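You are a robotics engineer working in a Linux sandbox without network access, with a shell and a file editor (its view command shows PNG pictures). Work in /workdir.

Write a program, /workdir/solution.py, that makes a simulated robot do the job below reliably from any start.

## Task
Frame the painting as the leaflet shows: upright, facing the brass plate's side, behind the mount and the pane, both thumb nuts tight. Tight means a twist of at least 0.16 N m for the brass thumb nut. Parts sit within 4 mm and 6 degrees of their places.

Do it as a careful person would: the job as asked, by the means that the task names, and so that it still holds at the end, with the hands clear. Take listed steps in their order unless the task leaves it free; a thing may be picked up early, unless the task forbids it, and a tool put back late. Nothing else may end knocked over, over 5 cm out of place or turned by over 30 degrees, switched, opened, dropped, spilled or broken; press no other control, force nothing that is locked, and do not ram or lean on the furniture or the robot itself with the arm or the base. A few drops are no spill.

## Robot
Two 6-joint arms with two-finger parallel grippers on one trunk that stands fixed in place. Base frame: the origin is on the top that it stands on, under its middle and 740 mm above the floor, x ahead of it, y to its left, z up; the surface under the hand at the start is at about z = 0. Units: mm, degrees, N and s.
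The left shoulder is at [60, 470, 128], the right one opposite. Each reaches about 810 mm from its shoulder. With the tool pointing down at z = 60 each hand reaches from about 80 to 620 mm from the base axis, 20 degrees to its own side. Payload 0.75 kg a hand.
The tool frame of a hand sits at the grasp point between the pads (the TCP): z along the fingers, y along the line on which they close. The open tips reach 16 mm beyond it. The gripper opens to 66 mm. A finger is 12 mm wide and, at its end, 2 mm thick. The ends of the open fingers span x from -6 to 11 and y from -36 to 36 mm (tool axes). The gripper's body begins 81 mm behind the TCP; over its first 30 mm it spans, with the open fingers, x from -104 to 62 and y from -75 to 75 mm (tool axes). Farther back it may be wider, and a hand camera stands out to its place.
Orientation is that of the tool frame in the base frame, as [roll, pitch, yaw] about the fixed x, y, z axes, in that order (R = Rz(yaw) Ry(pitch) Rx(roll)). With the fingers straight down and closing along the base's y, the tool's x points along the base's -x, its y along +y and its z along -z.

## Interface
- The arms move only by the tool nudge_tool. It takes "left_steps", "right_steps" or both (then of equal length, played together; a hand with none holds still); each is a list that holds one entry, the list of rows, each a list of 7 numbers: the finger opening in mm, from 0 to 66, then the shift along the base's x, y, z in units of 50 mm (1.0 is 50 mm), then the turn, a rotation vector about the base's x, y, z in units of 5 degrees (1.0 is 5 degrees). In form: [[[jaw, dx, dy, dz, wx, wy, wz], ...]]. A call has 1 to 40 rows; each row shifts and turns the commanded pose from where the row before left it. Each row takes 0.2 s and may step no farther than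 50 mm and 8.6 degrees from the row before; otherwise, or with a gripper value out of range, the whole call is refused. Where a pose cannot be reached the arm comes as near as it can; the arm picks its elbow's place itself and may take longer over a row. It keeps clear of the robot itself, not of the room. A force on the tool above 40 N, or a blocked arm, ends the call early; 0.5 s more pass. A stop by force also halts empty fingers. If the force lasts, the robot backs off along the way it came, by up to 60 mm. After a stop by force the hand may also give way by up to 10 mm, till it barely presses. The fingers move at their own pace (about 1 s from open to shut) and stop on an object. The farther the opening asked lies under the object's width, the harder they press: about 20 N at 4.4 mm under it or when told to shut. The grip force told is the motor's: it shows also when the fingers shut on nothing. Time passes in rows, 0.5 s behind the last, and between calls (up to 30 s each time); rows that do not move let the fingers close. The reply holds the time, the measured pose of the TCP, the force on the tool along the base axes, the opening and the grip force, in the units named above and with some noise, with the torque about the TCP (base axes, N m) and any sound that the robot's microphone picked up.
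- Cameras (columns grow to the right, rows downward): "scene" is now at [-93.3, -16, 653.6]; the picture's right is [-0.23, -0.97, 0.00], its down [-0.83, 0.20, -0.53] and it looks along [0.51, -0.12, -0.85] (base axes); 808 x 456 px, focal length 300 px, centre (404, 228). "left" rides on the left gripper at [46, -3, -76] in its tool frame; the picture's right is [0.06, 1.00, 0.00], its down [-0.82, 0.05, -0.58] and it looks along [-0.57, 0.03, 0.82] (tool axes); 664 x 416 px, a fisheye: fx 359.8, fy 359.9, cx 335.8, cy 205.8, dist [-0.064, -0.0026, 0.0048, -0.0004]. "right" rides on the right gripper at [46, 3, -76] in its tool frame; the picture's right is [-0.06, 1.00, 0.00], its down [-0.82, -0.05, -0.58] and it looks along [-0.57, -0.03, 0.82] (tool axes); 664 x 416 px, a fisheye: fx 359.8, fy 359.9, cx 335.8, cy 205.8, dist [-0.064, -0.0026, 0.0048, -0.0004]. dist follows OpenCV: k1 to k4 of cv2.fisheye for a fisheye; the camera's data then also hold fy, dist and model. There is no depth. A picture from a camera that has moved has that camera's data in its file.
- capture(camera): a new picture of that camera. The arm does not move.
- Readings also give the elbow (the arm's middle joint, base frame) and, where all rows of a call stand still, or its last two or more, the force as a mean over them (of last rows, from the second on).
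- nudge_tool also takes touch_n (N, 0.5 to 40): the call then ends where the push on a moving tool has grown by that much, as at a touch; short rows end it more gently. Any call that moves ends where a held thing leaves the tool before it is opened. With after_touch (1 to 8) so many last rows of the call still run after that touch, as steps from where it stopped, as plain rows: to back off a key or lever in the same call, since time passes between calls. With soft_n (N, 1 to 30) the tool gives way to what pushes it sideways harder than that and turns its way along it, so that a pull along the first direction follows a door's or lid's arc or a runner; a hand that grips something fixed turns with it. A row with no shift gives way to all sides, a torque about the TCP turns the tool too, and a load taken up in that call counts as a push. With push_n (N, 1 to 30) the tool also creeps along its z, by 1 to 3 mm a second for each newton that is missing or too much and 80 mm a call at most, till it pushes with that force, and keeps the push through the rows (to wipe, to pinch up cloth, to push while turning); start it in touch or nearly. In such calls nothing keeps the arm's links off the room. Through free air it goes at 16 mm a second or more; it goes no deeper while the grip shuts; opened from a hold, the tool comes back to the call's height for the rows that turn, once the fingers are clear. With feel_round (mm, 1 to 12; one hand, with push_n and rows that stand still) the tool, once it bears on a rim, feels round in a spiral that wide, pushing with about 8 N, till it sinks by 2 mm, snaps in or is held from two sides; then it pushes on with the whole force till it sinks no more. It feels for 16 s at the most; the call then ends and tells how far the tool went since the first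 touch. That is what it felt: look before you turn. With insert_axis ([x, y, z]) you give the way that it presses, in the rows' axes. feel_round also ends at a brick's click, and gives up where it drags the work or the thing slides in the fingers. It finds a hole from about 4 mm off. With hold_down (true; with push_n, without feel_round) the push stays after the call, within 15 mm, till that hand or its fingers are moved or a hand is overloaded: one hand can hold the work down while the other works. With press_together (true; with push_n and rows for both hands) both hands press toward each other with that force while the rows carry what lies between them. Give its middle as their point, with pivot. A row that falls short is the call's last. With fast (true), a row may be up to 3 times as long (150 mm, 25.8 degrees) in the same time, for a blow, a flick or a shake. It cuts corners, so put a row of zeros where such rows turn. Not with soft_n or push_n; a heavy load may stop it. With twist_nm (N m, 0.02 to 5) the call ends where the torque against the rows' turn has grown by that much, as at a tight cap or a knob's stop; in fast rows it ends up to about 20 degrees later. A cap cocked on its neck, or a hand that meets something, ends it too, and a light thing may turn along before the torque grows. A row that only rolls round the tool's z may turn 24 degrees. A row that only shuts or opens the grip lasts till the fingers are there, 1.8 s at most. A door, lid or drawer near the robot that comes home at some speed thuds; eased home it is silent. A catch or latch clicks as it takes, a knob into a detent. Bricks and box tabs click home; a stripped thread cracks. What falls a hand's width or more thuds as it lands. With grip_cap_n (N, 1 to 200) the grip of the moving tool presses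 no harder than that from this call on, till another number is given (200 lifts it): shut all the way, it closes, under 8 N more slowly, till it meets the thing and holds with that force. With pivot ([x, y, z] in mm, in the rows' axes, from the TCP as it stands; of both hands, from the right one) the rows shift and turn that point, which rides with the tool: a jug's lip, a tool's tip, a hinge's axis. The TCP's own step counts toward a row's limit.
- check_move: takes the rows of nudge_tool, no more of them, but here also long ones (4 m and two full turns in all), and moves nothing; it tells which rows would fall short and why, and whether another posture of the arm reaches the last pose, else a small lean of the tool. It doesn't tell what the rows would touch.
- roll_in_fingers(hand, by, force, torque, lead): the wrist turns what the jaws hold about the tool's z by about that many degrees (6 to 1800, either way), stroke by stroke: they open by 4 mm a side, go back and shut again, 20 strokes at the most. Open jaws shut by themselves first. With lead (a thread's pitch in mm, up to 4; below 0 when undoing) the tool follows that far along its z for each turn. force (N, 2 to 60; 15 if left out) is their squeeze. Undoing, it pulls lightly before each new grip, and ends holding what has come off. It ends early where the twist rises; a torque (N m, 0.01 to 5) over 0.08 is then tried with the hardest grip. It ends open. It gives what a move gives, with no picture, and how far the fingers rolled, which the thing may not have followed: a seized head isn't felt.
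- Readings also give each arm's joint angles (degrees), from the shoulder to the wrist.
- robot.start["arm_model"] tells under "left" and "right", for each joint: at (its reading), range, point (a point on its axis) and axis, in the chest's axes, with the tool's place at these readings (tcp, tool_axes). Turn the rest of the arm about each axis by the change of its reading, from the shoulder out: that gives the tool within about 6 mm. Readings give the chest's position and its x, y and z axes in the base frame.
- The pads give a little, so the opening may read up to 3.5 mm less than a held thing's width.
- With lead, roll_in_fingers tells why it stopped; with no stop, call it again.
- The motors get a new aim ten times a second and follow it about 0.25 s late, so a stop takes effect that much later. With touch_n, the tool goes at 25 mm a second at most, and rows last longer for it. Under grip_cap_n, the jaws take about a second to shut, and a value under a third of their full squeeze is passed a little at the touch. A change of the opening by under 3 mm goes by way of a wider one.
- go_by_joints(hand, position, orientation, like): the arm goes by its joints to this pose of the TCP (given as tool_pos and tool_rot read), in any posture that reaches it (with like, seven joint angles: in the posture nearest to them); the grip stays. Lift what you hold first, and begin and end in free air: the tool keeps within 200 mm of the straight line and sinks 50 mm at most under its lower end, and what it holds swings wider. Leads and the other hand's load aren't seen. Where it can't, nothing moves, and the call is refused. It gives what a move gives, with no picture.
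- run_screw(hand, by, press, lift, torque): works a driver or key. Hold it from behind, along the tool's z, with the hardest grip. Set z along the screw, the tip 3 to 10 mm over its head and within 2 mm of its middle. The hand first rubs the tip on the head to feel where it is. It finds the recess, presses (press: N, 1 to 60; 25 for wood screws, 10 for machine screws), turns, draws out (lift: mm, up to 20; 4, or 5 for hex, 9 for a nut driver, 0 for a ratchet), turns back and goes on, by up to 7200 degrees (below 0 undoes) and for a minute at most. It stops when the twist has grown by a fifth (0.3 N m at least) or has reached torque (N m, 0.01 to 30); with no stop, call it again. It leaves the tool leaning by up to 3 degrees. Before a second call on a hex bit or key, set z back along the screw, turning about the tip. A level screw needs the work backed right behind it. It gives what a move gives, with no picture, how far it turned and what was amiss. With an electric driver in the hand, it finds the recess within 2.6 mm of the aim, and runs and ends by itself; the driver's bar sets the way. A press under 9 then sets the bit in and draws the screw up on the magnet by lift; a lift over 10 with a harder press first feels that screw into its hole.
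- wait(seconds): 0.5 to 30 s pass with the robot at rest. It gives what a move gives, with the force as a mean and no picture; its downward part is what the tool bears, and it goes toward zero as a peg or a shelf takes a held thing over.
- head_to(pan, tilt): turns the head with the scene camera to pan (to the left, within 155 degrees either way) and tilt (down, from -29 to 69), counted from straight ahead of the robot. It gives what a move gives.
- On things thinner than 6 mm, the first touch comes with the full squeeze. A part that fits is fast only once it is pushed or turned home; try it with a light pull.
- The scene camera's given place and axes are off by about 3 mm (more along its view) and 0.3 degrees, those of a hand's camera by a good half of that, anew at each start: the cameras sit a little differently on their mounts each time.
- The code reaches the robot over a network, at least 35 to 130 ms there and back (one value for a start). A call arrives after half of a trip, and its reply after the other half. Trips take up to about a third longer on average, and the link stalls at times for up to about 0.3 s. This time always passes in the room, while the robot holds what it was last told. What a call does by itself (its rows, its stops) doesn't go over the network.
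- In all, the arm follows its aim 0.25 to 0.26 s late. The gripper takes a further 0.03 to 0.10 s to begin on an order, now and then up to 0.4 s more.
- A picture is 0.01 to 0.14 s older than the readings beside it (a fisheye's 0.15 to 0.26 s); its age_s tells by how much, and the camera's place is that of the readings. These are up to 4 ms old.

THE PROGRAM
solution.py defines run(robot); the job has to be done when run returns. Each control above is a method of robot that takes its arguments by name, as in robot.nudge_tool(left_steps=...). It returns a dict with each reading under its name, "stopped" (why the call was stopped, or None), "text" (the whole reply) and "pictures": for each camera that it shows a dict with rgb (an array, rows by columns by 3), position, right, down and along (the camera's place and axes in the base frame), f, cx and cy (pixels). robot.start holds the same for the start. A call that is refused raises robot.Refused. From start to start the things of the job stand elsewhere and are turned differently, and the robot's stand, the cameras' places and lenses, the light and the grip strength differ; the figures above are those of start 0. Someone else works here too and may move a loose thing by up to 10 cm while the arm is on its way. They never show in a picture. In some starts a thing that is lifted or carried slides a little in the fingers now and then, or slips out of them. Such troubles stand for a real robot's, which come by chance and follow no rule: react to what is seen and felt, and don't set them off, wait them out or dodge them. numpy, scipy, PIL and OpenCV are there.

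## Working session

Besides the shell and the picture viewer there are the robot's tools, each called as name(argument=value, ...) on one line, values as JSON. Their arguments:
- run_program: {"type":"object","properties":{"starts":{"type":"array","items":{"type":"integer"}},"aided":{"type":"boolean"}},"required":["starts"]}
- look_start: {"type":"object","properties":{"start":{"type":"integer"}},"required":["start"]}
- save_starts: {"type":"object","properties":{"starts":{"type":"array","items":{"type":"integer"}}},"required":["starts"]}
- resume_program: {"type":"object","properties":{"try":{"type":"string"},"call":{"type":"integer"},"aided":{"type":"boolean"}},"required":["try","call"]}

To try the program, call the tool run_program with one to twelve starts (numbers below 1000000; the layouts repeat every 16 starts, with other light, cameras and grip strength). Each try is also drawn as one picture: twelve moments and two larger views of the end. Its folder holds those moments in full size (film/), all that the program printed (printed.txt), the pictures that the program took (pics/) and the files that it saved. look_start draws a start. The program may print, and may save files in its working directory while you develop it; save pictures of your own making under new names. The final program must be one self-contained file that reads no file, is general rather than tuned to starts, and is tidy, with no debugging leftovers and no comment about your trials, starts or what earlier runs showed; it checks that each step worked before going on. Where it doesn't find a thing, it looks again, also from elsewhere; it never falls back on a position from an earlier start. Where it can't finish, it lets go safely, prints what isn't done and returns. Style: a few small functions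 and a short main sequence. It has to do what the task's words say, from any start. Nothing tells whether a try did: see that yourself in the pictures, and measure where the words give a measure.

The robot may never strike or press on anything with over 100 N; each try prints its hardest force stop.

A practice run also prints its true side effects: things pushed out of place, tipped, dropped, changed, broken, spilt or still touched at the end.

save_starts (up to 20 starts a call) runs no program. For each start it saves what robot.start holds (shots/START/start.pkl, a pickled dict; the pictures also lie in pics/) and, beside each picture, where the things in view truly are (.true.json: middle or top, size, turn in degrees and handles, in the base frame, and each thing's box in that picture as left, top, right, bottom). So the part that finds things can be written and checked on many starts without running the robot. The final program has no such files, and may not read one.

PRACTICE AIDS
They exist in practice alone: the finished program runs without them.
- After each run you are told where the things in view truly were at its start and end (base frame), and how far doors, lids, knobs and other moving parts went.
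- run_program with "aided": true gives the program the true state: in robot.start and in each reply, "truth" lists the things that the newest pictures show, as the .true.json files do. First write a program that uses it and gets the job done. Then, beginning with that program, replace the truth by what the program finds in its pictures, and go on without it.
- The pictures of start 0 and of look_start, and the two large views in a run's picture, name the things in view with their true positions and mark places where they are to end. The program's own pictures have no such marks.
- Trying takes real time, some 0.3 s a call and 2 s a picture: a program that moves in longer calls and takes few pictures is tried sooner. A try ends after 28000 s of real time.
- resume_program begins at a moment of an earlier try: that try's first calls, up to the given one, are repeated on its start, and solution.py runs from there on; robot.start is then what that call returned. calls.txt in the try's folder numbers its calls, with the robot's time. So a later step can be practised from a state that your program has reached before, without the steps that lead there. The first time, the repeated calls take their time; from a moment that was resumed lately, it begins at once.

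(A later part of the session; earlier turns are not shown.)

```bash
cd /workdir && sed -n 345,352p src/a_shapes.py; sed -n 1,52p src/b_vision.py; cat src/c_robot.py src/d_world.py
```

```text
        offset = T[:3, 3]
        whole.boxes += [np.array(box) + offset for box in shape.boxes]
        whole.edges = np.vstack([whole.edges, shape.edges + np.vstack([offset, np.zeros((3, 3))])])
        whole.bars = np.vstack([whole.bars, shape.bars + np.r_[offset, np.zeros(4)]])
        whole.tints += [(tint, points + offset) for tint, points in shape.tints]
    return whole


# ---------------------------------------------------------------- pictures

class View:
    """One picture with its lens, and the camera that took it."""

    def __init__(self, picture, camera):
        self.camera = camera
        self.focal = np.array([picture["f"], picture.get("fy", picture["f"])])
        self.centre = np.array([picture["cx"], picture["cy"]])
        self.lens = picture["dist"] if picture.get("model") == "fisheye" else None
        self.image = cv2.GaussianBlur(np.asarray(picture["rgb"], np.float32), (0, 0), 0.7)
        self.size = np.array(self.image.shape[1::-1])
        self.free = np.zeros(self.image.shape[:2], np.uint8)
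        self.free[4:-4, 4:-4] = 1

    def bend(self, angle):
        square = angle * angle
        return 1 + square * np.polyval(self.lens[::-1], square)

    def project(self, points):
        """Pixels of points given in the camera's axes."""
        if self.lens is None:
            return points[..., :2] / np.maximum(points[..., 2:], 1) * self.focal + self.centre
        radius = norm(points[..., :2], axis=-1, keepdims=True) + 1e-9
        angle = np.arctan2(radius, points[..., 2:])
        return points[..., :2] * angle * self.bend(np.minimum(angle, 1.5)) / radius * self.focal + self.centre

    def on_plane(self, pixels, height):
        """Where the pixels' rays meet a level plane."""
        flat = (pixels - self.centre) / self.focal
        rays = np.c_[flat, np.ones(len(flat))]
        if self.lens is not None:
            angle = radius = norm(flat, axis=1, keepdims=True) + 1e-9
            for _ in range(8):
                angle = radius / self.bend(angle)
            rays = np.c_[flat / radius * np.sin(angle), np.cos(angle)]
        eye = self.camera.eye()
        rays = rays @ eye[:3, :3].T
        return eye[:3, 3] + rays * (height - eye[2, 3]) / np.minimum(rays[:, 2:], -1e-3)

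    def pixels(self, points):
        return self.project(apply(inverse(self.camera.eye()), points))

    def read(self, layer, pixels):
        u = np.clip(np.rint(pixels), 0, self.size - 1).astype(int)
        return layer[u[..., 1], u[..., 0]]

    def cover(self, outline):
        """Leave out what lies behind an outline given in the camera's axes."""
        dense = np.vstack([np.linspace(a, b, 6) for a, b in zip(outline, np.roll(outline, -1, 0))])
        polygon = [np.rint(self.project(dense)).astype(np.int32)]
        cv2.fillPoly(self.free, polygon, 0)
# ---------------------------------------------------------------- the robot

UPPER_ARM, FOREARM, HAND = np.array([59.55, 0, 300]), 300.0, 199.75
JOINT_LOW, JOINT_HIGH = np.array([-150, -95, 19, -110, 15, -167]), np.array([150, 64, 168, 110, 120, 167])
ARM_FOOT = [((-x, -y, -128), (x, y, top)) for x, y, top in ((105, 50, -108), (50, 105, -108), (78, 78, -108), (55, 55, 20))]
TRUNK = [((-55, -55, 0), (55, 55, 15)), ((-70, -35, 15), (35, 35, 130)), ((-130, -40, 130), (0, 40, 400))]


def links(q):
    """The poses of the upper arm, the forearm and the tool, seen from the shoulder."""
    upper = turn("z", q[0]) @ turn("y", q[1])
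    fore = upper @ shift(*UPPER_ARM) @ turn("y", q[2] - 90)
    wrist = fore @ shift(FOREARM) @ turn("x", q[3]) @ turn("y", q[4]) @ turn("x", q[5])
    return upper, fore, wrist @ turn("y", 90) @ shift(z=HAND)


def joints_for(tool):
    """The joint angles for a tool pose seen from the shoulder; beyond its reach the arm is straight."""
    x, y, z = apply(tool, (0, 0, -HAND))
    out, length = hypot(x, y), norm(UPPER_ARM)
    span = hypot(out, z)
    rise = atan2(z, out) + acos(np.clip((length ** 2 + span ** 2 - FOREARM ** 2) / (2 * length * span), -1, 1))
    waist, shoulder = degrees(atan2(y, x)), degrees(atan2(UPPER_ARM[2], UPPER_ARM[0]) - rise)
    pitch = -degrees(atan2(z - length * sin(rise), out - length * cos(rise)))
    W = turn("y", -pitch) @ turn("z", -waist) @ tool @ turn("y", -90)
    wrist = atan2(W[1, 0], -W[2, 0]), acos(np.clip(W[0, 0], -1, 1)), atan2(W[0, 1], W[0, 2])
    return np.array([waist, shoulder, pitch - shoulder + 90, *np.degrees(wrist)])


def leeway(q):
    """How far the joints are from their limits."""
    return min((q - JOINT_LOW).min(), (JOINT_HIGH - q).min())


def hand_boxes(opening):
    finger = [(-4, 11, 0, 7, 6, 16.5), (-10, 14, 0, 13, -8, 6), (-15, 17, 2, 19, -22, -8),
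              (-25, 22, 3, 42, -50, -22), (-35, 15, 5, 42, -81, -50)]
    boxes = [((x0, s * (opening / 2 + y0), z0), (x1, s * (opening / 2 + y1), z1))
             for x0, x1, y0, y1, z0, z1 in finger for s in (1, -1)]
    return boxes + [((-40, -75, -115), (33, 75, -81)), ((-104, -25, -135), (-35, 25, -81)),
                    ((33, -13, -100), (62, 13, -70)), ((-35, -35, -230), (35, 35, -115))]


class Link:
    """The robot and its latest readings."""

    def __init__(self, robot):
        self.robot, self.reading = robot, robot.start

    def call(self, control, **arguments):
        try:
            reply = getattr(self.robot, control)(**arguments)
        except self.robot.Refused as refusal:
            raise Trouble(f"{control} was refused: {refusal}") from refusal
        if "left_tool_pos" in reply:
            self.reading = reply
        return reply

    def picture(self, camera):
        return self.call("capture", camera=camera)["pictures"][camera]


class Head:
    """The scene camera."""

    def __init__(self, link, belief):
        self.link, self.belief = link, belief
        self.part = belief.add([3, 3, 6, 0.3, 0.3, 0.3])
        self.given = np.eye(4)

    def eye(self):
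        return self.given @ twist(self.belief.mean[self.part])

    def eye_parts(self):
        return self.part

    def view(self):
        picture = self.link.picture("scene")
        u, _, v = np.linalg.svd(np.transpose([picture[axis] for axis in ("right", "down", "along")]))
        self.given[:3] = np.c_[u @ v, picture["position"]]
        return View(picture, self)


class Arm:
    """An arm with its hand camera. Poses are true ones: the readings with their errors taken out."""

    def __init__(self, name, link, belief):
        self.name, self.link, self.belief = name, link, belief
        self.side = 1 if name == "left" else -1
        self.shoulder = shift(60, 470 * self.side, 128)
        self.camera = (shift(46.5, -2.75 * self.side, -76) @ turn("z", -90 - 3.45 * self.side)
                       @ turn("x", 35.1) @ turn("z", 180))
        self.offsets = belief.add([2, 1, 1, 4, 2, 4])
        self.sag = belief.add([0.4, 0.4])
        self.play = belief.add(np.zeros(6))
        self.foot = belief.add([3, 3, 3, 0.5, 0.5, 0.5])
        self.mount = belief.add([1.2, 1.2, 2.5, 0.3, 0.3, 0.3])
        belief.update(self.pose, self.parts(), self.pose(), np.eye(6)[:3] / 8)
        self.command, self.jaw, self.in_step = self.at_ease(), self.opening(), False

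    def opening(self):
        return self.link.reading[self.name + "_gripper_width"]

    def joints(self):
        roll, pitch, yaw = self.link.reading[self.name + "_tool_rot"]
        place = self.link.reading[self.name + "_tool_pos"] - self.shoulder[:3, 3]
        return joints_for(shift(*place) @ turn("z", yaw) @ turn("y", pitch) @ turn("x", roll))

    @staticmethod
    def load(q):
        """The weight on the shoulder and on the elbow, as shares of their usual ones."""
        forearm = sin(radians(q[1] + q[2]))
        return np.array([0.95 * sin(radians(q[1] + 11)) + 0.68 * forearm, forearm])

    def errors(self, q):
        mean = self.belief.mean
        return mean[self.offsets] + mean[self.play] + np.r_[0, mean[self.sag] * self.load(q), 0, 0, 0]

    def root(self):
        return self.shoulder @ twist(self.belief.mean[self.foot])

    def frames(self, q=None):
        q = self.joints() if q is None else q
        return self.root() @ np.array(links(q + self.errors(q)))

    def pose(self, q=None):
        return self.frames(q)[2]

    def parts(self):
        return np.r_[self.offsets, self.sag, self.play, self.foot]

    def eye(self):
        return self.pose() @ self.lens()

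    def lens(self):
        return self.camera @ twist(self.belief.mean[self.mount])

    def eye_parts(self):
        return np.r_[self.parts(), self.mount]

    def solve(self, pose):
        """The joint readings at which the tool has the pose."""
        q = joints_for(inverse(self.root()) @ pose)
        return q - self.errors(q - self.errors(q))

    def bulk(self, q=None, opening=None):
        upper, fore, tool = self.frames(q)
        return [(upper, [((-35, -40, 30), (35, 40, 330)), ((0, -40, 265), (90, 40, 335))]),
                (fore, [((0, -35, -30), (FOREARM, 35, 30))]),
                (tool, hand_boxes(self.opening() if opening is None else opening))]

    def view(self):
        view = View(self.link.picture(self.name), self)
        for side in (1, -1):
            view.cover(apply(inverse(self.lens()), finger_outline(self.opening(), side)))
        return view

    def viewpoint(self, target, distance, tilt, roll, swing=0):
        """A tool pose from which the hand's camera sees the target between the fingers."""
        x, y, _ = target - self.shoulder[:3, 3]
        attitude = turn("z", degrees(atan2(y, x)) + swing) @ turn("y", -tilt) @ DOWN @ turn("z", roll)
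        return shift(*target) @ attitude @ shift(*-self.camera[:3, 3] - distance * turn("y", -25)[:3, 2])

    def lag(self, q, direction):
        """How far weight and friction leave each joint from its command after a turn in the direction."""
        shoulder, elbow = self.load(q)
        friction = np.array([0.1, 0.1 + 0.85 * max(shoulder, 0.2), 0.4, 0.09, 0.12, 0.1])
        return np.array([0, 1.15 * shoulder, 0.5 * elbow, 0, 0, 0]) - direction * friction

    def at_ease(self):
        """The command under which the arm stays where it is and presses on nothing."""
        return self.joints() - self.lag(self.joints(), 0)

    def rows_to(self, command, stride):
        """Rows that carry the command on along a straight line in joint space."""
        rough = [links(q)[2] for q in np.linspace(self.command, command, 9)]
        steps = np.array([untwist(inverse(a) @ b) for a, b in zip(rough, rough[1:])])
        count = 1 + int(8 * max(norm(steps[:, :3], axis=1).max() / stride, norm(steps[:, 3:], axis=1).max() / 7.5))
        poses = [links(q)[2] for q in np.linspace(self.command, command, count + 1)]
        self.command = command
        return [np.r_[self.jaw, (b - a)[:3, 3] / 50, untwist(b @ inverse(a))[3:] / 5].tolist()
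                for a, b in zip(poses, poses[1:])]

    def send(self, rows, **stops):
        """Play the rows and come to rest. Tells whether a stop on torque ended them."""
        rows = rows + [[float(self.jaw), 0, 0, 0, 0, 0, 0]] * 2
        for first in range(0, len(rows), 40):
            steps = {self.name + "_steps": [rows[first:first + 40]]}
            stopped = self.link.call("nudge_tool", **steps, **stops)["stopped"]
            if stopped:
                self.command, self.in_step = self.at_ease(), False
                if stops and "torque" in stopped:
                    return True
                raise Trouble(f"the {self.name} arm was {stopped}")
        return False

    def regain_step(self):
        """A stop changes the command; in free air, tell it to the robot outright again."""
        if not self.in_step:
            tool = self.shoulder @ links(self.command)[2]
            self.link.call("go_by_joints", hand=self.name, position=tool[:3, 3].tolist(),
                           orientation=Rotation.from_matrix(tool[:3, :3]).as_euler("xyz", degrees=True).tolist(),
                           like=list(self.link.reading[self.name + "_joint angles"]))
            self.in_step = True

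    def drive(self, way, stride=30):
        """Go through the joint angles, leading each joint by its lag."""
        rows, last = [], self.joints()
        for q in way:
            moving = abs(q - last) > 0.04
            rows += self.rows_to(np.where(moving, q - self.lag(q, np.sign(q - last)), self.command), stride)
            last = np.where(moving, q, last)
        self.belief.reset(self.play, np.full(6, 0.05))
        self.send(rows)

    def glide(self, pose, stride=6):
        """Go to the pose along a straight line."""
        start = self.pose()
        step = untwist(inverse(start) @ pose)
        count = 1 + int(max(norm(step[:3]) / stride, norm(step[3:]) / 5))
        way = [self.solve(start @ twist(step * k / count)) for k in range(count + 1)]
        if min(map(leeway, way)) < min(-4.5, leeway(way[0])) or abs(np.diff(way, axis=0)).max() > 20:
            raise Trouble(f"the {self.name} arm does not reach")
        self.drive(way[1:], 3 * stride)

    def swung(self, q, drop):
        """The joints with the tool lowered by the shoulder alone, which hardly moves it sideways."""
        return q + (0, degrees(drop / norm(links(q)[2][:2, 3])), 0, 0, 0, 0)

    def miss(self, pose, points):
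        """How far points of the tool are from their places at the pose; height counts little."""
        tool = self.pose()
        gaps = (apply(tool, points) - apply(pose, points)) * (1, 1, 0.35)
        return hypot(norm(gaps, axis=1).max(), 0.4 * norm(untwist(inverse(pose) @ tool)[3:]))

    def settle(self, pose, points, tolerance):
        """In free air, aim at the pose till the tool is there. What it misses by shows the command's drift."""
        goal = self.solve(pose)
        for tries in range(10):
            if self.miss(pose, points) < tolerance * max(1, 0.5 + tries / 8):
                return
            start = self.joints()
            wanted = abs(goal - start) > (0.04, 0.2, 0.25, 0.04, 0.04, 0.04)
            self.drive([np.where(wanted, goal, start)], 10)
            self.command = self.command + wanted * np.clip(self.joints() - goal, -0.6, 0.6) / (3.5 + tries / 2)

    def roll(self, angle, pace, slide=(0, 0, 0), **stops):
        """Turn the tool about its own axis, by the pace a row. Tells whether a stop on torque ended it."""
        count, tool = int(abs(angle) / pace) + 1, links(self.command)[2]
        self.command = joints_for(shift(*slide) @ tool @ turn("z", angle))
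        row = np.r_[self.jaw, np.divide(slide, 50 * count), tool[:3, 2] * angle / (5 * count)]
        return self.send([row.tolist()] * count, **stops)

    def set_jaw(self, opening):
        self.jaw = opening
        self.send([[float(opening), 0, 0, 0, 0, 0, 0]])


# ---------------------------------------------------------------- the workplace
# Doubts are given as sigmas of a shift along and a turn about x, y and z.

JUST_FOUND = (20, 20, 0.3, 0.1, 0.1, 15)
SHOVED = (10, 10, 0, 0, 0, 12)
NUDGED = (2, 2, 0, 0, 0, 1)
IN_GUIDES = (0.7, 1.2, 0.3, 0.3, 0.7, 1.2)
GOOD_FIT = 0.4


class World:
    """The robot and the things, and all ways to look at them."""

    def __init__(self, robot):
        self.link, self.belief = Link(robot), Belief()
        self.head = Head(self.link, self.belief)
        self.arms = [Arm(name, self.link, self.belief) for name in ("left", "right")]
        self.things, self.plinth_seen = [], False
        self.plinth = self.add("plinth", plinth_shape())
        self.leaflet = self.add("leaflet", leaflet_shape())
        self.block = self.add("block", block_shape())
        self.sheets = [self.add(kind, sheet_shape(kind)) for kind in ("painting", "mount", "pane")]
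        self.rail = self.add("top rail", rail_shape())
        self.sides = [self.add("side", side_shape()) for _ in range(2)]
        self.nuts = [self.add("thumb nut", nut_shape()) for _ in range(2)]
        self.slots = {sheet: shift(slot * SLOT_PITCH, 0, SLOT_FLOOR) for sheet, slot in zip(self.sheets, (-1, 1, 0))}
        for sheet in self.sheets:
            sheet.parent, sheet.place = self.block, self.slots[sheet]
            self.belief.reset(sheet.part, IN_GUIDES)

    def add(self, name, shape):
        self.things.append(Thing(name, shape, self.belief))
        return self.things[-1]

    def known(self, without=()):
        return [thing for thing in self.things if thing.known and thing not in without]

    def body(self, without=None):
        """The robot's own boxes."""
        fixed = [(np.eye(4), TRUNK)] + [(arm.shoulder, ARM_FOOT) for arm in self.arms]
        return fixed + [group for arm in self.arms if arm is not without for group in arm.bulk()]

    def screens(self, view, without):
        return Boxes([(thing.pose(), thing.shape.boxes) for thing in self.known(without)] + self.body(view.camera))

    @staticmethod
    def in_view(view, thing):
        return lambda: inverse(view.camera.eye()) @ thing.pose(), np.r_[view.camera.eye_parts(), thing.parts()]

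    def fit(self, view, thing):
        """Fit the thing in the view, as near to where it is believed as the belief demands."""
        pose, parts = self.in_view(view, thing)
        doubt = self.belief.doubt(pose, parts) + np.diag([0.1] * 3 + [0.02] * 3)
        return Fit(view, thing.shape, pose(), doubt, self.screens(view, [thing])).solve()

    def accept(self, view, thing, fit):
        self.belief.update(*self.in_view(view, thing), fit.pose, fit.rows, fit.misses)

    def observe(self, view, thing):
        """Correct the belief by the thing if the view shows it, and tell how well it fits."""
        fit = self.fit(view, thing)
        if fit.quality > GOOD_FIT:
            self.accept(view, thing, fit)
        return fit.quality

    def track(self, views, thing, slack):
        """Tell whether the views show the thing. It has moved, within the slack, if that fits them clearly better."""
        edge_on = [view for view in views if thing in self.sheets and thing.parent is view.camera]
        telling = [view for view in views if view not in edge_on]
        before, outcomes = (self.belief.mean, self.belief.cov), []
        for first, moved in [(0, False)] + [(k, True) for k in range(len(telling))]:
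            self.belief.mean, self.belief.cov = map(np.copy, before)
            self.belief.blur(thing.part, slack * moved)
            fits = [self.observe(view, thing) for view in telling[first:] + telling[:first] + edge_on]
            score = np.maximum(np.subtract(fits, 0.04 * moved), GOOD_FIT).sum() - 0.01 * moved
            outcomes.append((score, max(fits[:len(telling)], default=0), self.belief.mean, self.belief.cov))
        _, best, self.belief.mean, self.belief.cov = max(outcomes, key=lambda outcome: outcome[0])
        return best > GOOD_FIT

    def look(self, cameras, without=None):
        """Take a picture with each camera, and correct the belief by the frame and the parts that stand about."""
        views = [camera.view() for camera in cameras]
        self.plinth_seen = self.track(views, self.plinth, spread(self.plinth.pose(), NUDGED))
        for view, thing in product(views, self.known([without, self.plinth, self.leaflet, self.block] + self.nuts)):
            self.observe(view, thing)
        return views

    def confirm(self, views, thing):
        """Tell whether the views show the thing's edges, and the first its colours, about where it is believed."""
        return self.track(views, thing, spread(thing.pose(), SHOVED)) and has_its_colours(views[0], thing)

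    def search(self, view, thing, guesses=None):
        """Look for the thing at the guesses, or else all over the table."""
        riders = [other for other in self.things if other.parent is thing]
        shape = thing.shape
        if thing is self.block:
            shape = joined([(np.eye(4), shape)] + [(rider.place, rider.shape) for rider in riders])
        taken = [(other.pose(), other.shape.hull) for other in self.known([thing] + riders)]
        ground = view.free if thing is self.leaflet else bare_table(view, Boxes(taken + self.body(view.camera)))
        screens, back = self.screens(view, [thing] + riders), inverse(view.camera.eye())
        best, best_score = None, 0.6
        for guess in guesses or colour_guesses(view, shape, np.eye(4), ground, 14):
            doubt = spread(guess, (5, 5, 0.5, 0.1, 0.1, 6))
            doubt += self.belief.doubt(lambda: inverse(view.camera.eye()) @ guess, view.camera.eye_parts())
            fit = Fit(view, shape, back @ guess, doubt, screens).solve(400)
            score = fit.quality + 0.5 * colour_score(view, shape, view.camera.eye() @ fit.pose, ground)[0]
            if fit.quality > 0.25 and score > best_score:
                best, best_score = fit, score
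        if best:
            thing.put(level(view.camera.eye() @ best.pose), JUST_FOUND)
            self.accept(view, thing, best)
        return best

    def survey(self, camera):
        """Forget the loose things that the camera should see and does not, then search for all that are missing."""
        view = camera.view()
        bases = [sheet.parent for sheet in self.sheets]
        loose = [thing for thing in self.things
                 if thing in bases or thing.shape.tints and thing.parent is None and thing not in self.sheets]
        for thing in loose:
            if thing.known and self.fit(view, thing).share > 0.6 and not self.confirm([view], thing):
                thing.forget()
        for thing in loose:
            if not thing.known:
                self.search(view, thing)


def has_its_colours(view, thing):
    return not thing.shape.tints or colour_score(view, thing.shape, thing.pose(), view.free)[0] > -0.3


def level(pose):
    """The pose set upright on the table."""
    return shift(*pose[:2, 3]) @ turn("z", degrees(atan2(pose[1, 0], pose[0, 0])))
```

```bash
cd /workdir && cat src/e_motion.py
```

```text
# ---------------------------------------------------------------- getting about

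BACK_OFF = 55.0  # from this far behind a grip the hand looks at a thing and comes in
BODY_GAP = 92.0  # the robot does not let a hand come nearer to its own shoulder's axis


class Room:
    """The free space round an arm."""

    def __init__(self, world, arm, without=()):
        self.arm = arm
        things = world.known(without)
        self.loads = [(inverse(arm.pose()) @ thing.pose(), thing.shape.hull) for thing in things if thing.parent is arm]
        self.points = np.vstack([apply(thing.pose(), thing.shape.skin) for thing in things if thing.parent is not arm]
                                + [apply(pose, skin(boxes, 45)) for pose, boxes in world.body(arm)])
        self.high = self.points[self.points[:, 2] > 150]
        self.column = apply(arm.shoulder, grid([0], [0], range(-120, 60, 15)))

    def clearance(self, q, opening=66):
        *limbs, (tool, hand) = self.arm.bulk(q, opening)
        laden = Boxes([(tool, hand)] + [(tool @ pose, hull) for pose, hull in self.loads])
        near = self.points[norm(self.points - tool[:3, 3], axis=1) < 280]
        as_read = Boxes([(self.arm.shoulder @ links(q)[2], hand)])
        return min(laden.distance(near), laden.lowest() + 8, Boxes(limbs).distance(self.high),
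                   2 * (as_read.distance(self.column) - BODY_GAP))


def raised(arm, q, height, pull):
    """The joints with the tool lifted to the height, drawn in by the pull and as much more as it takes."""
    pose = arm.pose(q)
    pose[2, 3] = max(pose[2, 3], height)
    outward = turn("z", q[0])[:3, 0]
    pull = np.clip((apply(pose, (0, 0, -HAND)) - arm.shoulder[:3, 3]) @ outward - 190, 0, pull)
    for more in range(0, 300, 10):
        q = arm.solve(shift(*-(pull + more) * outward) @ pose)
        if q[2] > JOINT_LOW[2]:
            break
    return np.clip(q, JOINT_LOW, JOINT_HIGH)


def travel(world, arm, pose):
    """Go to the pose through free air, over whatever stands in the way."""
    arm.regain_step()
    room, start, goal = Room(world, arm), arm.joints(), arm.solve(pose)
    if leeway(goal) < -4:
        raise Trouble(f"the {arm.name} arm does not reach")
    opening = max(arm.jaw, arm.opening())
    ends = [(arm.pose(q)[:3, 3], 0.7 * room.clearance(q, opening)) for q in (start, goal)]

    def shortfall(way):
        steps = [q for a, b in zip([start] + way, way) for q in np.linspace(a, b, 2 + int(abs(b - a).max() / 3))]
        return max(min([32] + [free + 0.2 * norm(arm.pose(q)[:3, 3] - at) for at, free in ends])
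                   - room.clearance(q, opening) for q in steps)

    def over(height, pull):
        return [raised(arm, q, height - drop, pull * (drop == 0))
                for q, drop in ((start, 140), (start, 70), (start, 0), (goal, 0), (goal, 70), (goal, 140))]

    options = []
    for height, pull in ((0, 0), (180, 0), (250, 0), (310, 0), (310, 100), (360, 0), (360, 130), (330, 300)):
        way = over(height, pull) + [goal]
        options.append((shortfall(way), way))
        if options[-1][0] <= 0:
            break
    worst, way = min(options, key=lambda option: option[0])
    if worst > 18:
        raise Trouble(f"the {arm.name} arm has no free way")
    arm.drive(way)


def tuck(world, arm):
    """Put the arm where it is in nobody's way."""
    pose = arm.shoulder @ turn("z", 5 * arm.side) @ shift(200, 0, 175) @ DOWN
    if norm((pose - arm.pose())[:3, 3]) > 40:
        travel(world, arm, pose)


def clear_view(world):
    """Before anything is known: draw both arms up, in and aside."""
    for arm in world.arms:
        arm.regain_step()
        arm.jaw, q = 66, arm.joints()
        arm.drive([raised(arm, q, 290, 0), raised(arm, q, 305, 500)])
        tuck(world, arm)


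def go_and_face(world, arm, target, stances):
    """Point the hand's camera at the target from the first stance that is free and within reach."""
    room = Room(world, arm)
    for stance in stances:
        pose = arm.viewpoint(target, *stance)
        q = arm.solve(pose)
        if leeway(q) > 3 and room.clearance(q) > 45:
            arm.jaw = 66
            travel(world, arm, pose)
            return True
    return False


def calibrate(world, arm):
    """Learn the errors of an arm and its camera from its fingers and from views of the plinth."""
    seen = 0
    for number, (tilt, roll) in enumerate(((10, 0), (35, -70), (5, 80), (45, 10), (20, 40), (20, -40))):
        stances = [(distance, tilt + more, roll) for distance in (290, 340) for more in (0, 10, 20, 30)]
        if seen == 4 or not go_and_face(world, arm, apply(world.plinth.pose(), (0, 0, 45)), stances):
            continue
        if number == 0:
            fingers = Thing("fingers", fingers_shape(arm.opening()), world.belief)
            fingers.put(arm.pose(), (0.4, 0.3, 0.7, 0.3, 0.3, 0.3), arm, arm.pose())
            world.observe(View(world.link.picture(arm.name), arm), fingers)
        view = arm.view()
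        fit = world.fit(view, world.plinth)
        if fit.quality > 0.6:
            world.accept(view, world.plinth, fit)
            seen += 1
    if seen < 3:
        raise Trouble(f"the {arm.name} hand's camera does not find the plinth")


def look_around(world, found):
    """Survey the table with the head's camera, and from ever more places with the hands', until found()."""
    for arm in world.arms:
        tuck(world, arm)
    for pan, tilt in ((0, 55), (-20, 62), (20, 62), (0, 55)):
        world.link.call("head_to", pan=pan, tilt=tilt)
        world.survey(world.head)
        if pan == 0 and found():
            return True
    for arm, ys in zip(world.arms[::-1], ((-420, -220, -30), (30, 220, 420))):
        for y, x in product(ys, (190, 400)):
            stances = [(distance, tilt, roll) for roll in (0, 90, -90) for distance in (380, 440) for tilt in (-15, 0, 20)]
            if not found() and go_and_face(world, arm, np.array([x, y, 0]), stances):
                world.survey(arm)
        tuck(world, arm)
    return found()


# ---------------------------------------------------------------- choosing an arm and a grip

class Planner:
    """Chooses how a thing is to be taken, and a place to set it down if one grip does not serve."""

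    def __init__(self, world, thing):
        self.world, self.thing = world, thing
        self.rooms = {arm: Room(world, arm, [thing]) for arm in world.arms}
        self.ways = list(product(world.arms, thing.shape.grips))

    def cost(self, arm, grip, pose, rise=35, back=BACK_OFF, with_room=True):
        """The cost of holding the thing at the pose, of lifting it from there and of backing off."""
        tool = pose @ grip.pose
        joints = []
        for place in (shift(z=rise) @ tool, tool, tool @ shift(z=-back)):
            joints.append(arm.solve(place))
            if leeway(joints[-1]) < 1:
                return np.inf
        free = min(self.rooms[arm].clearance(q, grip.opening) for q in joints) if with_room else 30
        stretch = max(55 - joints[1][2], 0) / 25
        return 5 / (min(map(leeway, joints)) + 2) + stretch + (10 / free) ** 2 if free > 1.5 else np.inf

    def costs(self, poses, *moves):
        found = [(grip.cost / 2 + self.cost(arm, grip, pose, *moves), arm, grip, number)
                 for arm, grip in self.ways for number, pose in enumerate(poses)]
        return sorted((item for item in found if item[0] < np.inf), key=lambda item: item[0])

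    def free_places(self):
        """Poses on the table where the thing would stand well clear of all else."""
        points = np.vstack([room.points for room in self.rooms.values()])[::3] * (1, 1, 0)
        spots = grid(range(130, 460, 40), range(-340, 261, 40))
        poses = [shift(x, y) @ turn("z", yaw) for x, y in spots for yaw in range(0, 360, 30)
                 if norm(points[:, :2] - (x, y), axis=1).min() > 55]
        return [pose for pose in poses if Boxes([(pose, self.thing.shape.hull)]).distance(points) > 35]

    def choose(self, seat):
        """Returns the cost, the arm, the grip, and either the number of the seat's pose or a pose on the table."""
        low = min(seat.entry, 30)
        takes = self.costs([self.thing.pose()])
        gives = self.costs([shift(z=low) @ pose for pose in seat.poses()], seat.hover - low, 15)
        if self.thing in self.world.nuts:
            gives = [give for give in gives if lean(give[2].pose) < 1]
        plans = [(a + b, arm, grip, number) for a, arm, grip, _ in takes for b, other_arm, other_grip, number in gives
                 if arm is other_arm and grip is other_grip]
        if takes and gives and min([plan[0] for plan in plans], default=np.inf) > takes[0][0] + gives[0][0] + 4:
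            plans += self.by_way_of_the_table(takes, gives)
        return min(plans, key=lambda plan: plan[0], default=(np.inf, None, None, None))

    def by_way_of_the_table(self, takes, gives):
        def plan(place, with_room):
            first, second = [min(((cost + grip.cost / 2 + self.cost(arm, grip, place, with_room=with_room), arm, grip)
                                  for cost, arm, grip, _ in ends[:6]), key=lambda item: item[0])
                             for ends in (takes, gives)]
            return 2.5 + first[0] + second[0], first[1], first[2], place

        rough = sorted((plan(place, False) for place in self.free_places()), key=lambda item: item[0])
        return [item for item in (plan(item[3], True) for item in rough[:25]) if item[0] < np.inf]
```

```bash
cd /workdir && cat src/f_job.py; cat dev/harness.py; cat dev/build.sh
```

```text
# ---------------------------------------------------------------- handling a part

SLIDE = (4, 0.1, 4, 0.2, 5, 0.2)  # how a part may slide between the pads, in tool axes
CREEP = (0.25, 0.05, 0.25, 0.15, 0.3, 0.15)
SETTLED = (1, 1, 5, 1, 1, 3)
STANDOFF, BITE = 8.0, 7.0  # a part is lined up so far above its guides, and first let in by so much
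SNUG, TIGHT = 0.1, 0.18  # N m


class Seat:
    """A place on a base, the parts that may fill it, and how far above it they enter their guides."""

    def __init__(self, name, parts, base, place, entry, turns=(0,), outward=0.0):
        self.name, self.parts, self.base, self.place, self.entry = name, parts, base, place, entry
        self.turns, self.outward = turns, outward
        self.hover = entry + min(22, entry + 3)
        self.done = False

    def poses(self):
        return [self.base.pose() @ self.place() @ turn("z", angle) for angle in self.turns]

    def gap(self, thing):
        """How far the thing's lower end is beside its place, and above it."""
        tips = thing.shape.tips
        gaps = [apply(thing.pose(), tips) - apply(pose, tips) for pose in self.poses()]
        return min((norm(gap[:, :2], axis=1).max(), gap[:, 2].max()) for gap in gaps)

    def holds(self, thing):
        aside, height = self.gap(thing)
        return aside < 3.8 and abs(height) < 2.6 and lean(thing.pose()) < 4

    def free_parts(self):
        """The part that is at this seat already, or else those that are known and not built in elsewhere."""
        known = [part for part in self.parts if part.known]
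        return ([part for part in known if part.parent is self.base and self.gap(part)[0] < 30]
                or [part for part in known if part.parent is not self.base])


def in_hand(thing, sigma):
    if thing.shape.dome is not None:
        sigma = np.minimum(sigma, (9, 9, 9, 0.2, 0.2, 0.2))
    return spread(thing.pose(), sigma, thing.parent.pose() @ shift(*PAD))


def tool_for(thing, pose):
    """The tool's pose at which the held thing has the pose."""
    return pose @ inverse(thing.pose()) @ thing.parent.pose()


def tips_of(thing):
    return apply(inverse(thing.parent.pose()) @ thing.pose(), thing.shape.tips)


def is_held(thing):
    return max(thing.grip.width - 4.5, 0.4) < thing.parent.opening() < thing.grip.width + 2


def watch(world, thing, cameras):
    """See how the thing lies in the fingers."""
    if not is_held(thing):
        raise Trouble(f"the fingers do not hold the {thing.name}")
    world.belief.blur(thing.part, in_hand(thing, CREEP))
    if not (world.track(world.look(cameras, thing), thing, in_hand(thing, SLIDE))
            or world.track(world.look({*cameras, world.head}, thing), thing, 9 * in_hand(thing, SLIDE))):
        raise Trouble(f"the {thing.name} is not seen in the fingers")


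def inspect(world, arm, thing, closely):
    """See with the hand's camera that the thing is still there, and how exactly it stands."""
    before, views = thing.pose(), world.look([arm, world.head] if thing.parent else [arm], thing)
    if thing.parent:
        seen = world.track(views, thing.parent, spread(thing.parent.pose(), SHOVED))
        world.track(views, thing, spread(before, IN_GUIDES, before))
    elif closely and thing in world.sides:
        middle = shift(*np.mean(thing.shape.hull[0], 0))
        turned = [before @ middle @ turn("z", angle) @ inverse(middle) for angle in range(0, 360, 15)]
        seen = world.search(views[0], thing, turned)
    else:
        seen = world.confirm(views, thing)
    if not seen and not thing.parent:
        thing.forget()
    if not seen or abs(untwist(inverse(before) @ thing.pose())).max() > 25:
        raise Trouble(f"the {thing.name} is not where it was")


def pick(world, arm, thing, grip, rise):
    arm.jaw = 66
    travel(world, arm, thing.pose() @ grip.pose @ shift(z=-BACK_OFF))
    inspect(world, arm, thing, True)
    arm.jaw = grip.opening
    arm.glide(thing.pose() @ grip.pose @ shift(z=-34), 10)
    inspect(world, arm, thing, False)
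    arm.glide(thing.pose() @ grip.pose @ shift(z=-1))
    arm.settle(thing.pose() @ grip.pose, [PAD], 1)
    arm.set_jaw(0)
    x, _, z, _, pitch, _ = untwist(inverse(arm.pose()) @ thing.pose() @ grip.pose)
    held = arm.pose() @ twist((x, 0, z, 0, pitch, 0)) @ inverse(grip.pose)
    thing.put(held, (0.8, 0.4, 0.8, 0.7, 1, 0.7), arm, arm.pose() @ shift(*PAD))
    thing.grip = grip
    if is_held(thing):
        arm.glide(shift(z=rise) @ arm.pose())
    watch(world, thing, [arm, world.head])


def let_go(arm, opening):
    """Open the fingers and draw them back, straight as far as the arm reaches."""
    arm.set_jaw(opening)
    backs = [arm.pose() @ shift(z=-back) for back in (42, 34, 28, 22, 16)]
    arm.glide(next((pose for pose in backs if leeway(arm.solve(pose)) > -3), backs[-1]), 8)


def put_down(world, thing, place):
    arm = thing.parent
    travel(world, arm, tool_for(thing, shift(z=35) @ place))
    watch(world, thing, [arm, world.head])
    arm.glide(tool_for(thing, shift(z=6) @ place))
    arm.settle(tool_for(thing, shift(z=5) @ place), tips_of(thing), 1.5)
    arm.glide(tool_for(thing, shift(z=-1) @ level(thing.pose())))
    thing.put(level(thing.pose()), (2, 2, 0.3, 0.1, 0.1, 3))
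    let_go(arm, thing.grip.opening)


def post_watcher(world, arm, seat):
    """Bring the other hand's camera to where it sees the part enter."""
    other, = [each for each in world.arms if each is not arm]
    target = apply(seat.poses()[0], (0, 0, seat.entry + 10))
    x, y, _ = target - other.shoulder[:3, 3]
    facing = degrees(atan2(*seat.base.pose()[1::-1, 0]) - atan2(y, x))
    stances = [(distance, tilt, 0, facing - other.side * aside)
               for distance in (290, 330, 380) for aside in (35, 50, 20, 65) for tilt in (36, 46)]
    return [other] if go_and_face(world, other, target, stances) else [world.head]


def line_up(world, thing, mouth, cameras):
    """Hold the thing just above mouth(), and see that it is there."""
    arm = thing.parent

    def aim():
        return arm.pose(arm.swung(arm.solve(tool_for(thing, mouth())), -STANDOFF))

    arm.glide(aim())
    for _ in range(4):
        arm.settle(aim(), tips_of(thing), 1)
        watch(world, thing, cameras)
        if not world.plinth_seen:
            raise Trouble("the plinth is not where it was")
        if arm.miss(aim(), tips_of(thing)) < 1.3:
            return


def enter(world, thing, seat, above, cameras):
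    """Let the held thing's lower end into its guides; lift it and aim again where it lands on them."""
    arm = thing.parent
    for _ in range(5):
        line_up(world, thing, partial(above, seat.entry), cameras)
        for _ in range(3):
            if seat.gap(thing)[1] > seat.entry - 3.2:
                arm.drive([arm.swung(arm.joints(), seat.gap(thing)[1] - seat.entry + BITE)], 3)
        watch(world, thing, cameras)
        aside, height = seat.gap(thing)
        if aside < 4 and height < seat.entry - 2.6:
            return
        arm.drive([arm.swung(arm.joints(), -14)], 5)
        watch(world, thing, cameras)
    raise Trouble(f"the {thing.name} does not enter")


def lower(world, thing, seat, above, cameras):
    """Slide the thing down its guides, as far as the fingers have room."""
    behind = thing in world.sheets[1:] and seat.base is world.plinth
    for height in np.linspace(seat.entry - BITE, 11 if behind else 1, 2 + int(seat.entry / 36))[1:]:
        thing.parent.glide(tool_for(thing, above(height) @ shift(seat.outward)))
        watch(world, thing, cameras)
        if seat.gap(thing)[1] > height + 7:
            raise Trouble(f"the {thing.name} sticks in its guides")


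def insert(world, thing, seat, number):
    arm = thing.parent

    def above(height):
        return shift(z=height) @ seat.poses()[number]

    travel(world, arm, tool_for(thing, above(seat.hover)))
    cameras = post_watcher(world, arm, seat) + [arm]
    watch(world, thing, cameras)
    enter(world, thing, seat, above, cameras)
    if thing in world.nuts:
        thing.put(above(seat.gap(thing)[1]), (0.3, 0.3, 1, 0.1, 0.1, 0.1), seat.base)
        tighten(world, arm, thing, seat, cameras)
    else:
        lower(world, thing, seat, above, cameras[:1])
        thing.put(above(0) @ shift(seat.outward / 2), IN_GUIDES, seat.base)
    leave(world, arm, thing, seat, cameras)


def leave(world, arm, thing, seat, cameras):
    """Let go of the thing and see whether it sits in its seat."""
    let_go(arm, 7 if thing in world.sheets else thing.grip.opening)
    seen = world.track(world.look(cameras, thing), thing, spread(thing.pose(), SETTLED))
    seat.done = seen and seat.holds(thing)


def over_nut(arm, nut, height):
    """The tool upright on the nut's axis, so far above its grip."""
    pose = level(arm.pose()) @ turn("x", 180)
    pose[:3, 3] = apply(nut.pose(), nut.shape.grips[0].pose[:3, 3] + (0, 0, height))
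    return pose


def grip_nut_afresh(world, arm, nut, cameras):
    """Open, lift the fingers off the rail, wind the wrist back and shut on the nut again."""
    arm.send(arm.rows_to(arm.at_ease(), 10))
    arm.set_jaw(44)
    arm.glide(over_nut(arm, nut, 9))
    arm.regain_step()
    arm.roll(-150 - arm.command[5], 23)
    world.belief.blur(world.plinth.part, spread(world.plinth.pose(), NUDGED) / 16)
    world.belief.blur(nut.part, np.diag([0, 0, 0.5, 0, 0, 0]))
    views = world.look(cameras, nut)
    if not (world.plinth_seen and world.track(views, nut, spread(nut.pose(), (1, 1, 2, 0, 0, 0)))):
        if world.plinth_seen and not has_its_colours(views[-1], nut):
            nut.forget()
        raise Trouble("the thumb nut is not seen on its rod")
    arm.settle(over_nut(arm, nut, 0.5), [PAD * (0, 0, 1)], 0.75)
    arm.set_jaw(0)


def tighten(world, arm, nut, seat, cameras):
    """Run the nut down in long strokes; once it bears on the rail, turn it slowly up to the torque, twice."""
    home, stops = nut.pose()[:2, 3], 0
    for _ in range(20):
        grip_nut_afresh(world, arm, nut, cameras)
        if stops and seat.holds(nut):
            stopped = arm.roll(56, 1.5, twist_nm=TIGHT)
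        else:
            keep_in_place = np.clip(home - nut.pose()[:2, 3], -3, 3)
            stopped = arm.roll(146 - arm.command[5], 8, (*keep_in_place, -0.8), twist_nm=SNUG)
        stops = stops + 1 if stopped and seat.holds(nut) else 0
        if stops == 3:
            arm.roll(8, 1.5)  # a stop takes the wrist back a little
            return
    raise Trouble("the thumb nut does not get tight")


def carry(world, seat):
    """Take a part and bring it to the seat, or to a place on the table from where it can be brought there."""
    plans = [(Planner(world, part).choose(seat), part) for part in seat.free_parts()]
    (cost, arm, grip, where), thing = min(plans, key=lambda plan: plan[0][0])
    if cost == np.inf:
        raise Trouble(f"no arm can bring the {thing.name} to its place")
    grip.cost += 1
    if thing in world.nuts and thing.parent:
        arm.jaw = grip.opening
        travel(world, arm, thing.pose() @ grip.pose @ shift(z=-24))
        cameras = post_watcher(world, arm, seat) + [arm]
        tighten(world, arm, thing, seat, cameras)
        leave(world, arm, thing, seat, cameras)
    elif np.ndim(where):
        pick(world, arm, thing, grip, way_out(thing, seat))
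        put_down(world, thing, where)
    else:
        pick(world, arm, thing, grip, way_out(thing, seat))
        insert(world, thing, seat, where)
    grip.cost -= 1


def way_out(thing, seat):
    """How far the thing has to rise to come free."""
    aside, height = seat.gap(thing)
    return max(seat.hover - height, 0) if aside < 30 else 35


def set_aside(world, thing):
    """Put a held sheet back into its slot, and anything else on a free place on the table."""
    if thing in world.sheets:
        return insert(world, thing, Seat("slot", [thing], world.block, lambda: world.slots[thing], 30 - SLOT_FLOOR), 0)
    planner, grip = Planner(world, thing), copy(thing.grip)
    grip.pose = tool_for(thing, np.eye(4))
    places = sorted(planner.free_places(), key=lambda place: planner.cost(thing.parent, grip, place, with_room=False))
    if not places:
        raise Trouble("the table has no free place")
    put_down(world, thing, min(places[:40], key=lambda place: planner.cost(thing.parent, grip, place)))


def free_hands(world, seat):
    """After a mishap: set aside what is still held, and let go of all else."""
    for arm, thing in product(world.arms, world.things):
        if thing.parent is arm and is_held(thing):
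            arm.glide(shift(z=way_out(thing, seat)) @ arm.pose())
            tuck(world, world.arms[arm is world.arms[0]])
            watch(world, thing, [arm, world.head])
            set_aside(world, thing)
        elif thing.parent is arm:
            thing.forget()
    for arm in world.arms:
        if arm.jaw == 0:
            let_go(arm, arm.opening() + 12)


def fill(world, seat):
    """One go at getting a part into the seat. Tells whether it sits there."""
    free_hands(world, seat)
    if not look_around(world, lambda: world.plinth.known and seat.free_parts()):
        raise Trouble("the part is not to be found")
    carry(world, seat)
    return seat.done


# ---------------------------------------------------------------- the job

def between_sides(world, groove):
    """The place on the plinth of a sheet that runs in the same groove of both sides, as they stand."""
    back = inverse(world.plinth.pose())
    places = sorted((back @ side.pose() for side in world.sides), key=lambda place: place[1, 3])
    right, left = [apply(place, (-8.5, s * groove * GROOVE_PITCH, SIDE_HEIGHT)) for place, s in zip(places, (1, -1))]
    x, y, _ = left - right
    return shift(*(left + right)[:2] / 2, BED) @ turn("z", degrees(atan2(-x, y)))


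def seats(world):
    """The leaflet's steps, in its order."""
    def fixed(y, z, yaw=0):
        return lambda: shift(0, y, z) @ turn("z", yaw)

    plinth, ends, top = world.plinth, (("right", -1), ("left", 1)), BED + SIDE_HEIGHT
    roof = top - LIP + RAIL_HEIGHT
    return ([Seat(f"{name} side", world.sides, plinth, fixed(s * ROD_Y, BED, s * 90), ROD_TOP - BED, outward=1.2)
             for name, s in ends]
            + [Seat(sheet.name, [sheet], plinth, partial(between_sides, world, groove), SIDE_HEIGHT)
               for sheet, groove in zip(world.sheets, (1, 0, -1))]
            + [Seat("top rail", [world.rail], plinth, fixed(0, top - LIP), ROD_TOP - top, (0, 180))]
            + [Seat(f"{name} thumb nut", world.nuts, plinth, fixed(s * ROD_Y, roof), ROD_TOP - roof, range(0, 360, 60))
               for name, s in ends])


def get_ready(world):
    if not world.plinth.known:
        clear_view(world)
    if not look_around(world, lambda: world.plinth.known):
        raise Trouble("the plinth is not to be found")
    for arm in world.arms:
        calibrate(world, arm)
        tuck(world, arm)
    return True


def stand_clear(world, seat):
    free_hands(world, seat)
    for arm in world.arms:
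        tuck(world, arm)
    return True


def persist(tries, name, step, *arguments):
    """Repeat the step till it tells that it is done."""
    for _ in range(tries):
        try:
            if step(*arguments):
                return True
        except Trouble as trouble:
            print(f"{name}: {trouble}")
    return False


def run(robot):
    world = World(robot)
    steps = seats(world)
    seat = steps[0]
    if persist(3, "getting ready", get_ready, world):
        for seat in steps:
            if not persist(8, seat.name, fill, world, seat):
                break
    persist(3, "standing clear", stand_clear, world, seat)
    undone = [seat.name for seat in steps if not seat.done]
    print(f"Not done: {', '.join(undone)}." if undone else "The painting is framed.")

# ======== DEV HARNESS
import pickle as _pk, traceback as _tb, time as _time
_LOG = []; _W = []; _N = [0]
np.set_printoptions(suppress=True, linewidth=220, precision=2)
def _label(w, x):
    if x is None: return None
    return x.name if isinstance(x, Arm) else w.things.index(x)
def _state(w):
    return dict(mean=w.belief.mean.copy(), cov=w.belief.cov.copy(), given=w.head.given.copy(),
                reading={k: v for k, v in w.link.reading.items() if k not in ('pictures', 'arm_model')},
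                things=[(None if t.place is None else t.place.copy(), _label(w, t.parent)) for t in w.things],
                arms=[(a.command.copy(), a.jaw, a.in_step) for a in w.arms])
def _restore(w, s):
    w.belief.mean, w.belief.cov, w.head.given = s['mean'].copy(), s['cov'].copy(), s['given'].copy()
    for t, (p, par) in zip(w.things, s['things']):
        t.place = p; t.parent = None if par is None else w.things[par] if isinstance(par, int) else w.arms[par == 'right']
    for a, x in zip(w.arms, s['arms']): a.command, a.jaw, a.in_step = x[:3]
_TXT = []
def note(*a):
    _TXT.append('%d ' % _N[0] + ' '.join(('%.2f' % x if isinstance(x, float) else str(x)) for x in a))
def _pp(T):
    return '[%.1f %.1f %.1f | %.1f %.1f %.1f]' % (*T[:3, 3], *Rotation.from_matrix(T[:3, :3]).as_euler('xyz', degrees=True))
def _wrap(cls, name, after=None, before=None):
    old = getattr(cls, name) if cls else globals().get(name)
    if old is None: return
    def new(*a, **k):
        if before: before(*a, **k)
        r = old(*a, **k)
        if after: after(r, *a, **k)
        return r
    if cls: setattr(cls, name, new)
    else: globals()[name] = new
def _after_call(r, link, control, **k):
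    _N[0] += 1
    slim = {a: b for a, b in r.items() if a != 'pictures'}
    slim['pictures'] = {c: {a: b for a, b in p.items() if a != 'rgb'} for c, p in (r.get('pictures') or {}).items()}
    _LOG.append((_N[0], control, k, slim, _state(_W[0]) if control != 'nudge_tool' else [(a.command.copy(), a.joints()) for a in _W[0].arms]))
    if control == 'capture': note('capture', k['camera'])
    elif control == 'nudge_tool':
        a = _W[0].arms['right_steps' in k]
        note('  move', a.name[0], len(k[a.name + '_steps'][0]), 't', r['t'], _pp(a.pose()), 'lag', a.joints() - a.command, 'w', a.opening(), 'Tz %.2f' % (links(a.joints())[2][:3, 2] @ r[a.name + '_ft_torque']),
             r['stopped'] or '', *[l for l in r['text'].split('\n') if any(x in l.lower() for x in ('sound', 'reach', 'heard', 'thud', 'click', 'crack', 'left the'))])
    else: note(control, k, r['stopped'], r['text'][:400].split('\nt:')[0] if control not in ('head_to', 'go_by_joints') else '')
_FITS = []
def _after_fit(f, w, view, thing, *a):
    _FITS.append('%s%s:%.2f' % (getattr(view.camera, 'name', 'h')[0], w.things.index(thing) if thing in w.things else 'F', f.quality))
def _after_track(r, w, views, focus, *a, **k):
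    c = apply(focus.pose(), np.mean(focus.shape.hull[0], 0))
    T = [t for t in _LOG[-1][3].get('truth', []) if t['name'].split()[-1] == focus.name.split()[-1]]
    t = min(T, key=lambda t: norm(t['centre'] - c)) if T else None
    note('   =', r, _short(focus), 'mid', c.round(1), *(['TRUE', t['centre'], int(t['yaw']), t['tilt']] if t else []),
         *(['inhand', _pp(inverse(focus.parent.pose()) @ focus.pose())] if isinstance(focus.parent, Arm) else []), 'Q', *[x.split(':')[0][0] + x[-3:] for x in _FITS])
    _FITS.clear()
def _flush(*a, **k):
    if _FITS: note('    fits', *[x for x in _FITS if not x.endswith('0.00')])
    _FITS.clear()
def _short(x):
    if isinstance(x, Thing): return '%s%d' % (x.name, _W[0].things.index(x)) + (_pp(x.pose()) if x.known else '')
    if isinstance(x, (Arm, Seat)): return x.name
    if isinstance(x, Grip): return 'grip' + _pp(x.pose)
    if isinstance(x, np.ndarray) and x.shape == (4, 4): return _pp(x)
    if isinstance(x, Fit): return 'q%.2f' % x.quality
    if isinstance(x, (tuple, list)): return '(' + ' '.join(map(_short, x)) + ')'
    if isinstance(x, (float, np.floating)): return '%.2f' % x
    if isinstance(x, (int, bool, str, np.bool_)) or x is None: return str(x)
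    return ''
def _trace(cls, name):
    _wrap(cls, name, lambda r, *a, **k: note('<', name, _short(r), *[_short(x) for x in a if isinstance(x, Thing)]), lambda *a, **k: note('>', name, *map(_short, a)))
def _install():
    _wrap(World, '__init__', before=lambda w, r: _W.insert(0, w))
    _wrap(Link, 'call', _after_call)
    _wrap(World, 'fit', _after_fit)
    _trace(World, 'search'); _trace(Planner, 'choose')
    _wrap(World, 'track', _after_track, _flush); _wrap(World, 'look', _flush); _wrap(None, 'calibrate', _flush); _trace(Thing, 'forget'); _trace(Seat, 'holds')
    _wrap(World, 'confirm', lambda r, w, v, t: note('   confirm', r, t.name, float(colour_score(v[0], t.shape, t.pose(), v[0].free)[0]) if t.shape.tints else ''))
    for n in _TRACED: _trace(None, n)
    Trouble.__init__ = lambda s, m: (Exception.__init__(s, m), note('TROUBLE', m))[0]
_TRACED = 'calibrate pick insert put_down tighten fill line_up lower free_hands set_aside'.split()
_run = run
def run(robot):
    _install(); t0 = _time.process_time()
    try: _run(robot)
    except Exception: note(_tb.format_exc()); print(_tb.format_exc()[-300:])
    finally:
        if _W:
            for t in _W[0].things: note('END', _short(t))
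            _LOG.append((_N[0] + 1, 'end', {}, {}, _state(_W[0])))
        print('calls', _N[0], 'cpu %.0f' % (_time.process_time() - t0), 'troubles', sum('TROUBLE' in x for x in _TXT))
        _pk.dump(_LOG, open('log.pkl', 'wb')); open('trace.txt', 'w').write('\n'.join(_TXT) + '\n')
#!/bin/bash
# build.sh [extra.py ...]  -> solution.py with harness ; build.sh final -> clean
cd /workdir
if [ "$1" = final ]; then cat src/*.py > solution.py; else cat src/*.py "$@" dev/harness.py > solution.py; fi
cat src/*.py > /tmp/prog.py; grep -q '^def run' /tmp/prog.py || echo 'def run(robot): pass' >> /tmp/prog.py; cat dev/harness.py >> /tmp/prog.py
python3 -c "import ast;ast.parse(open('/workdir/solution.py').read())" && wc -l solution.py
```

```bash
cd /workdir && dev/build.sh final && cp -r src dev/src_015
```

```text
1660 solution.py
```

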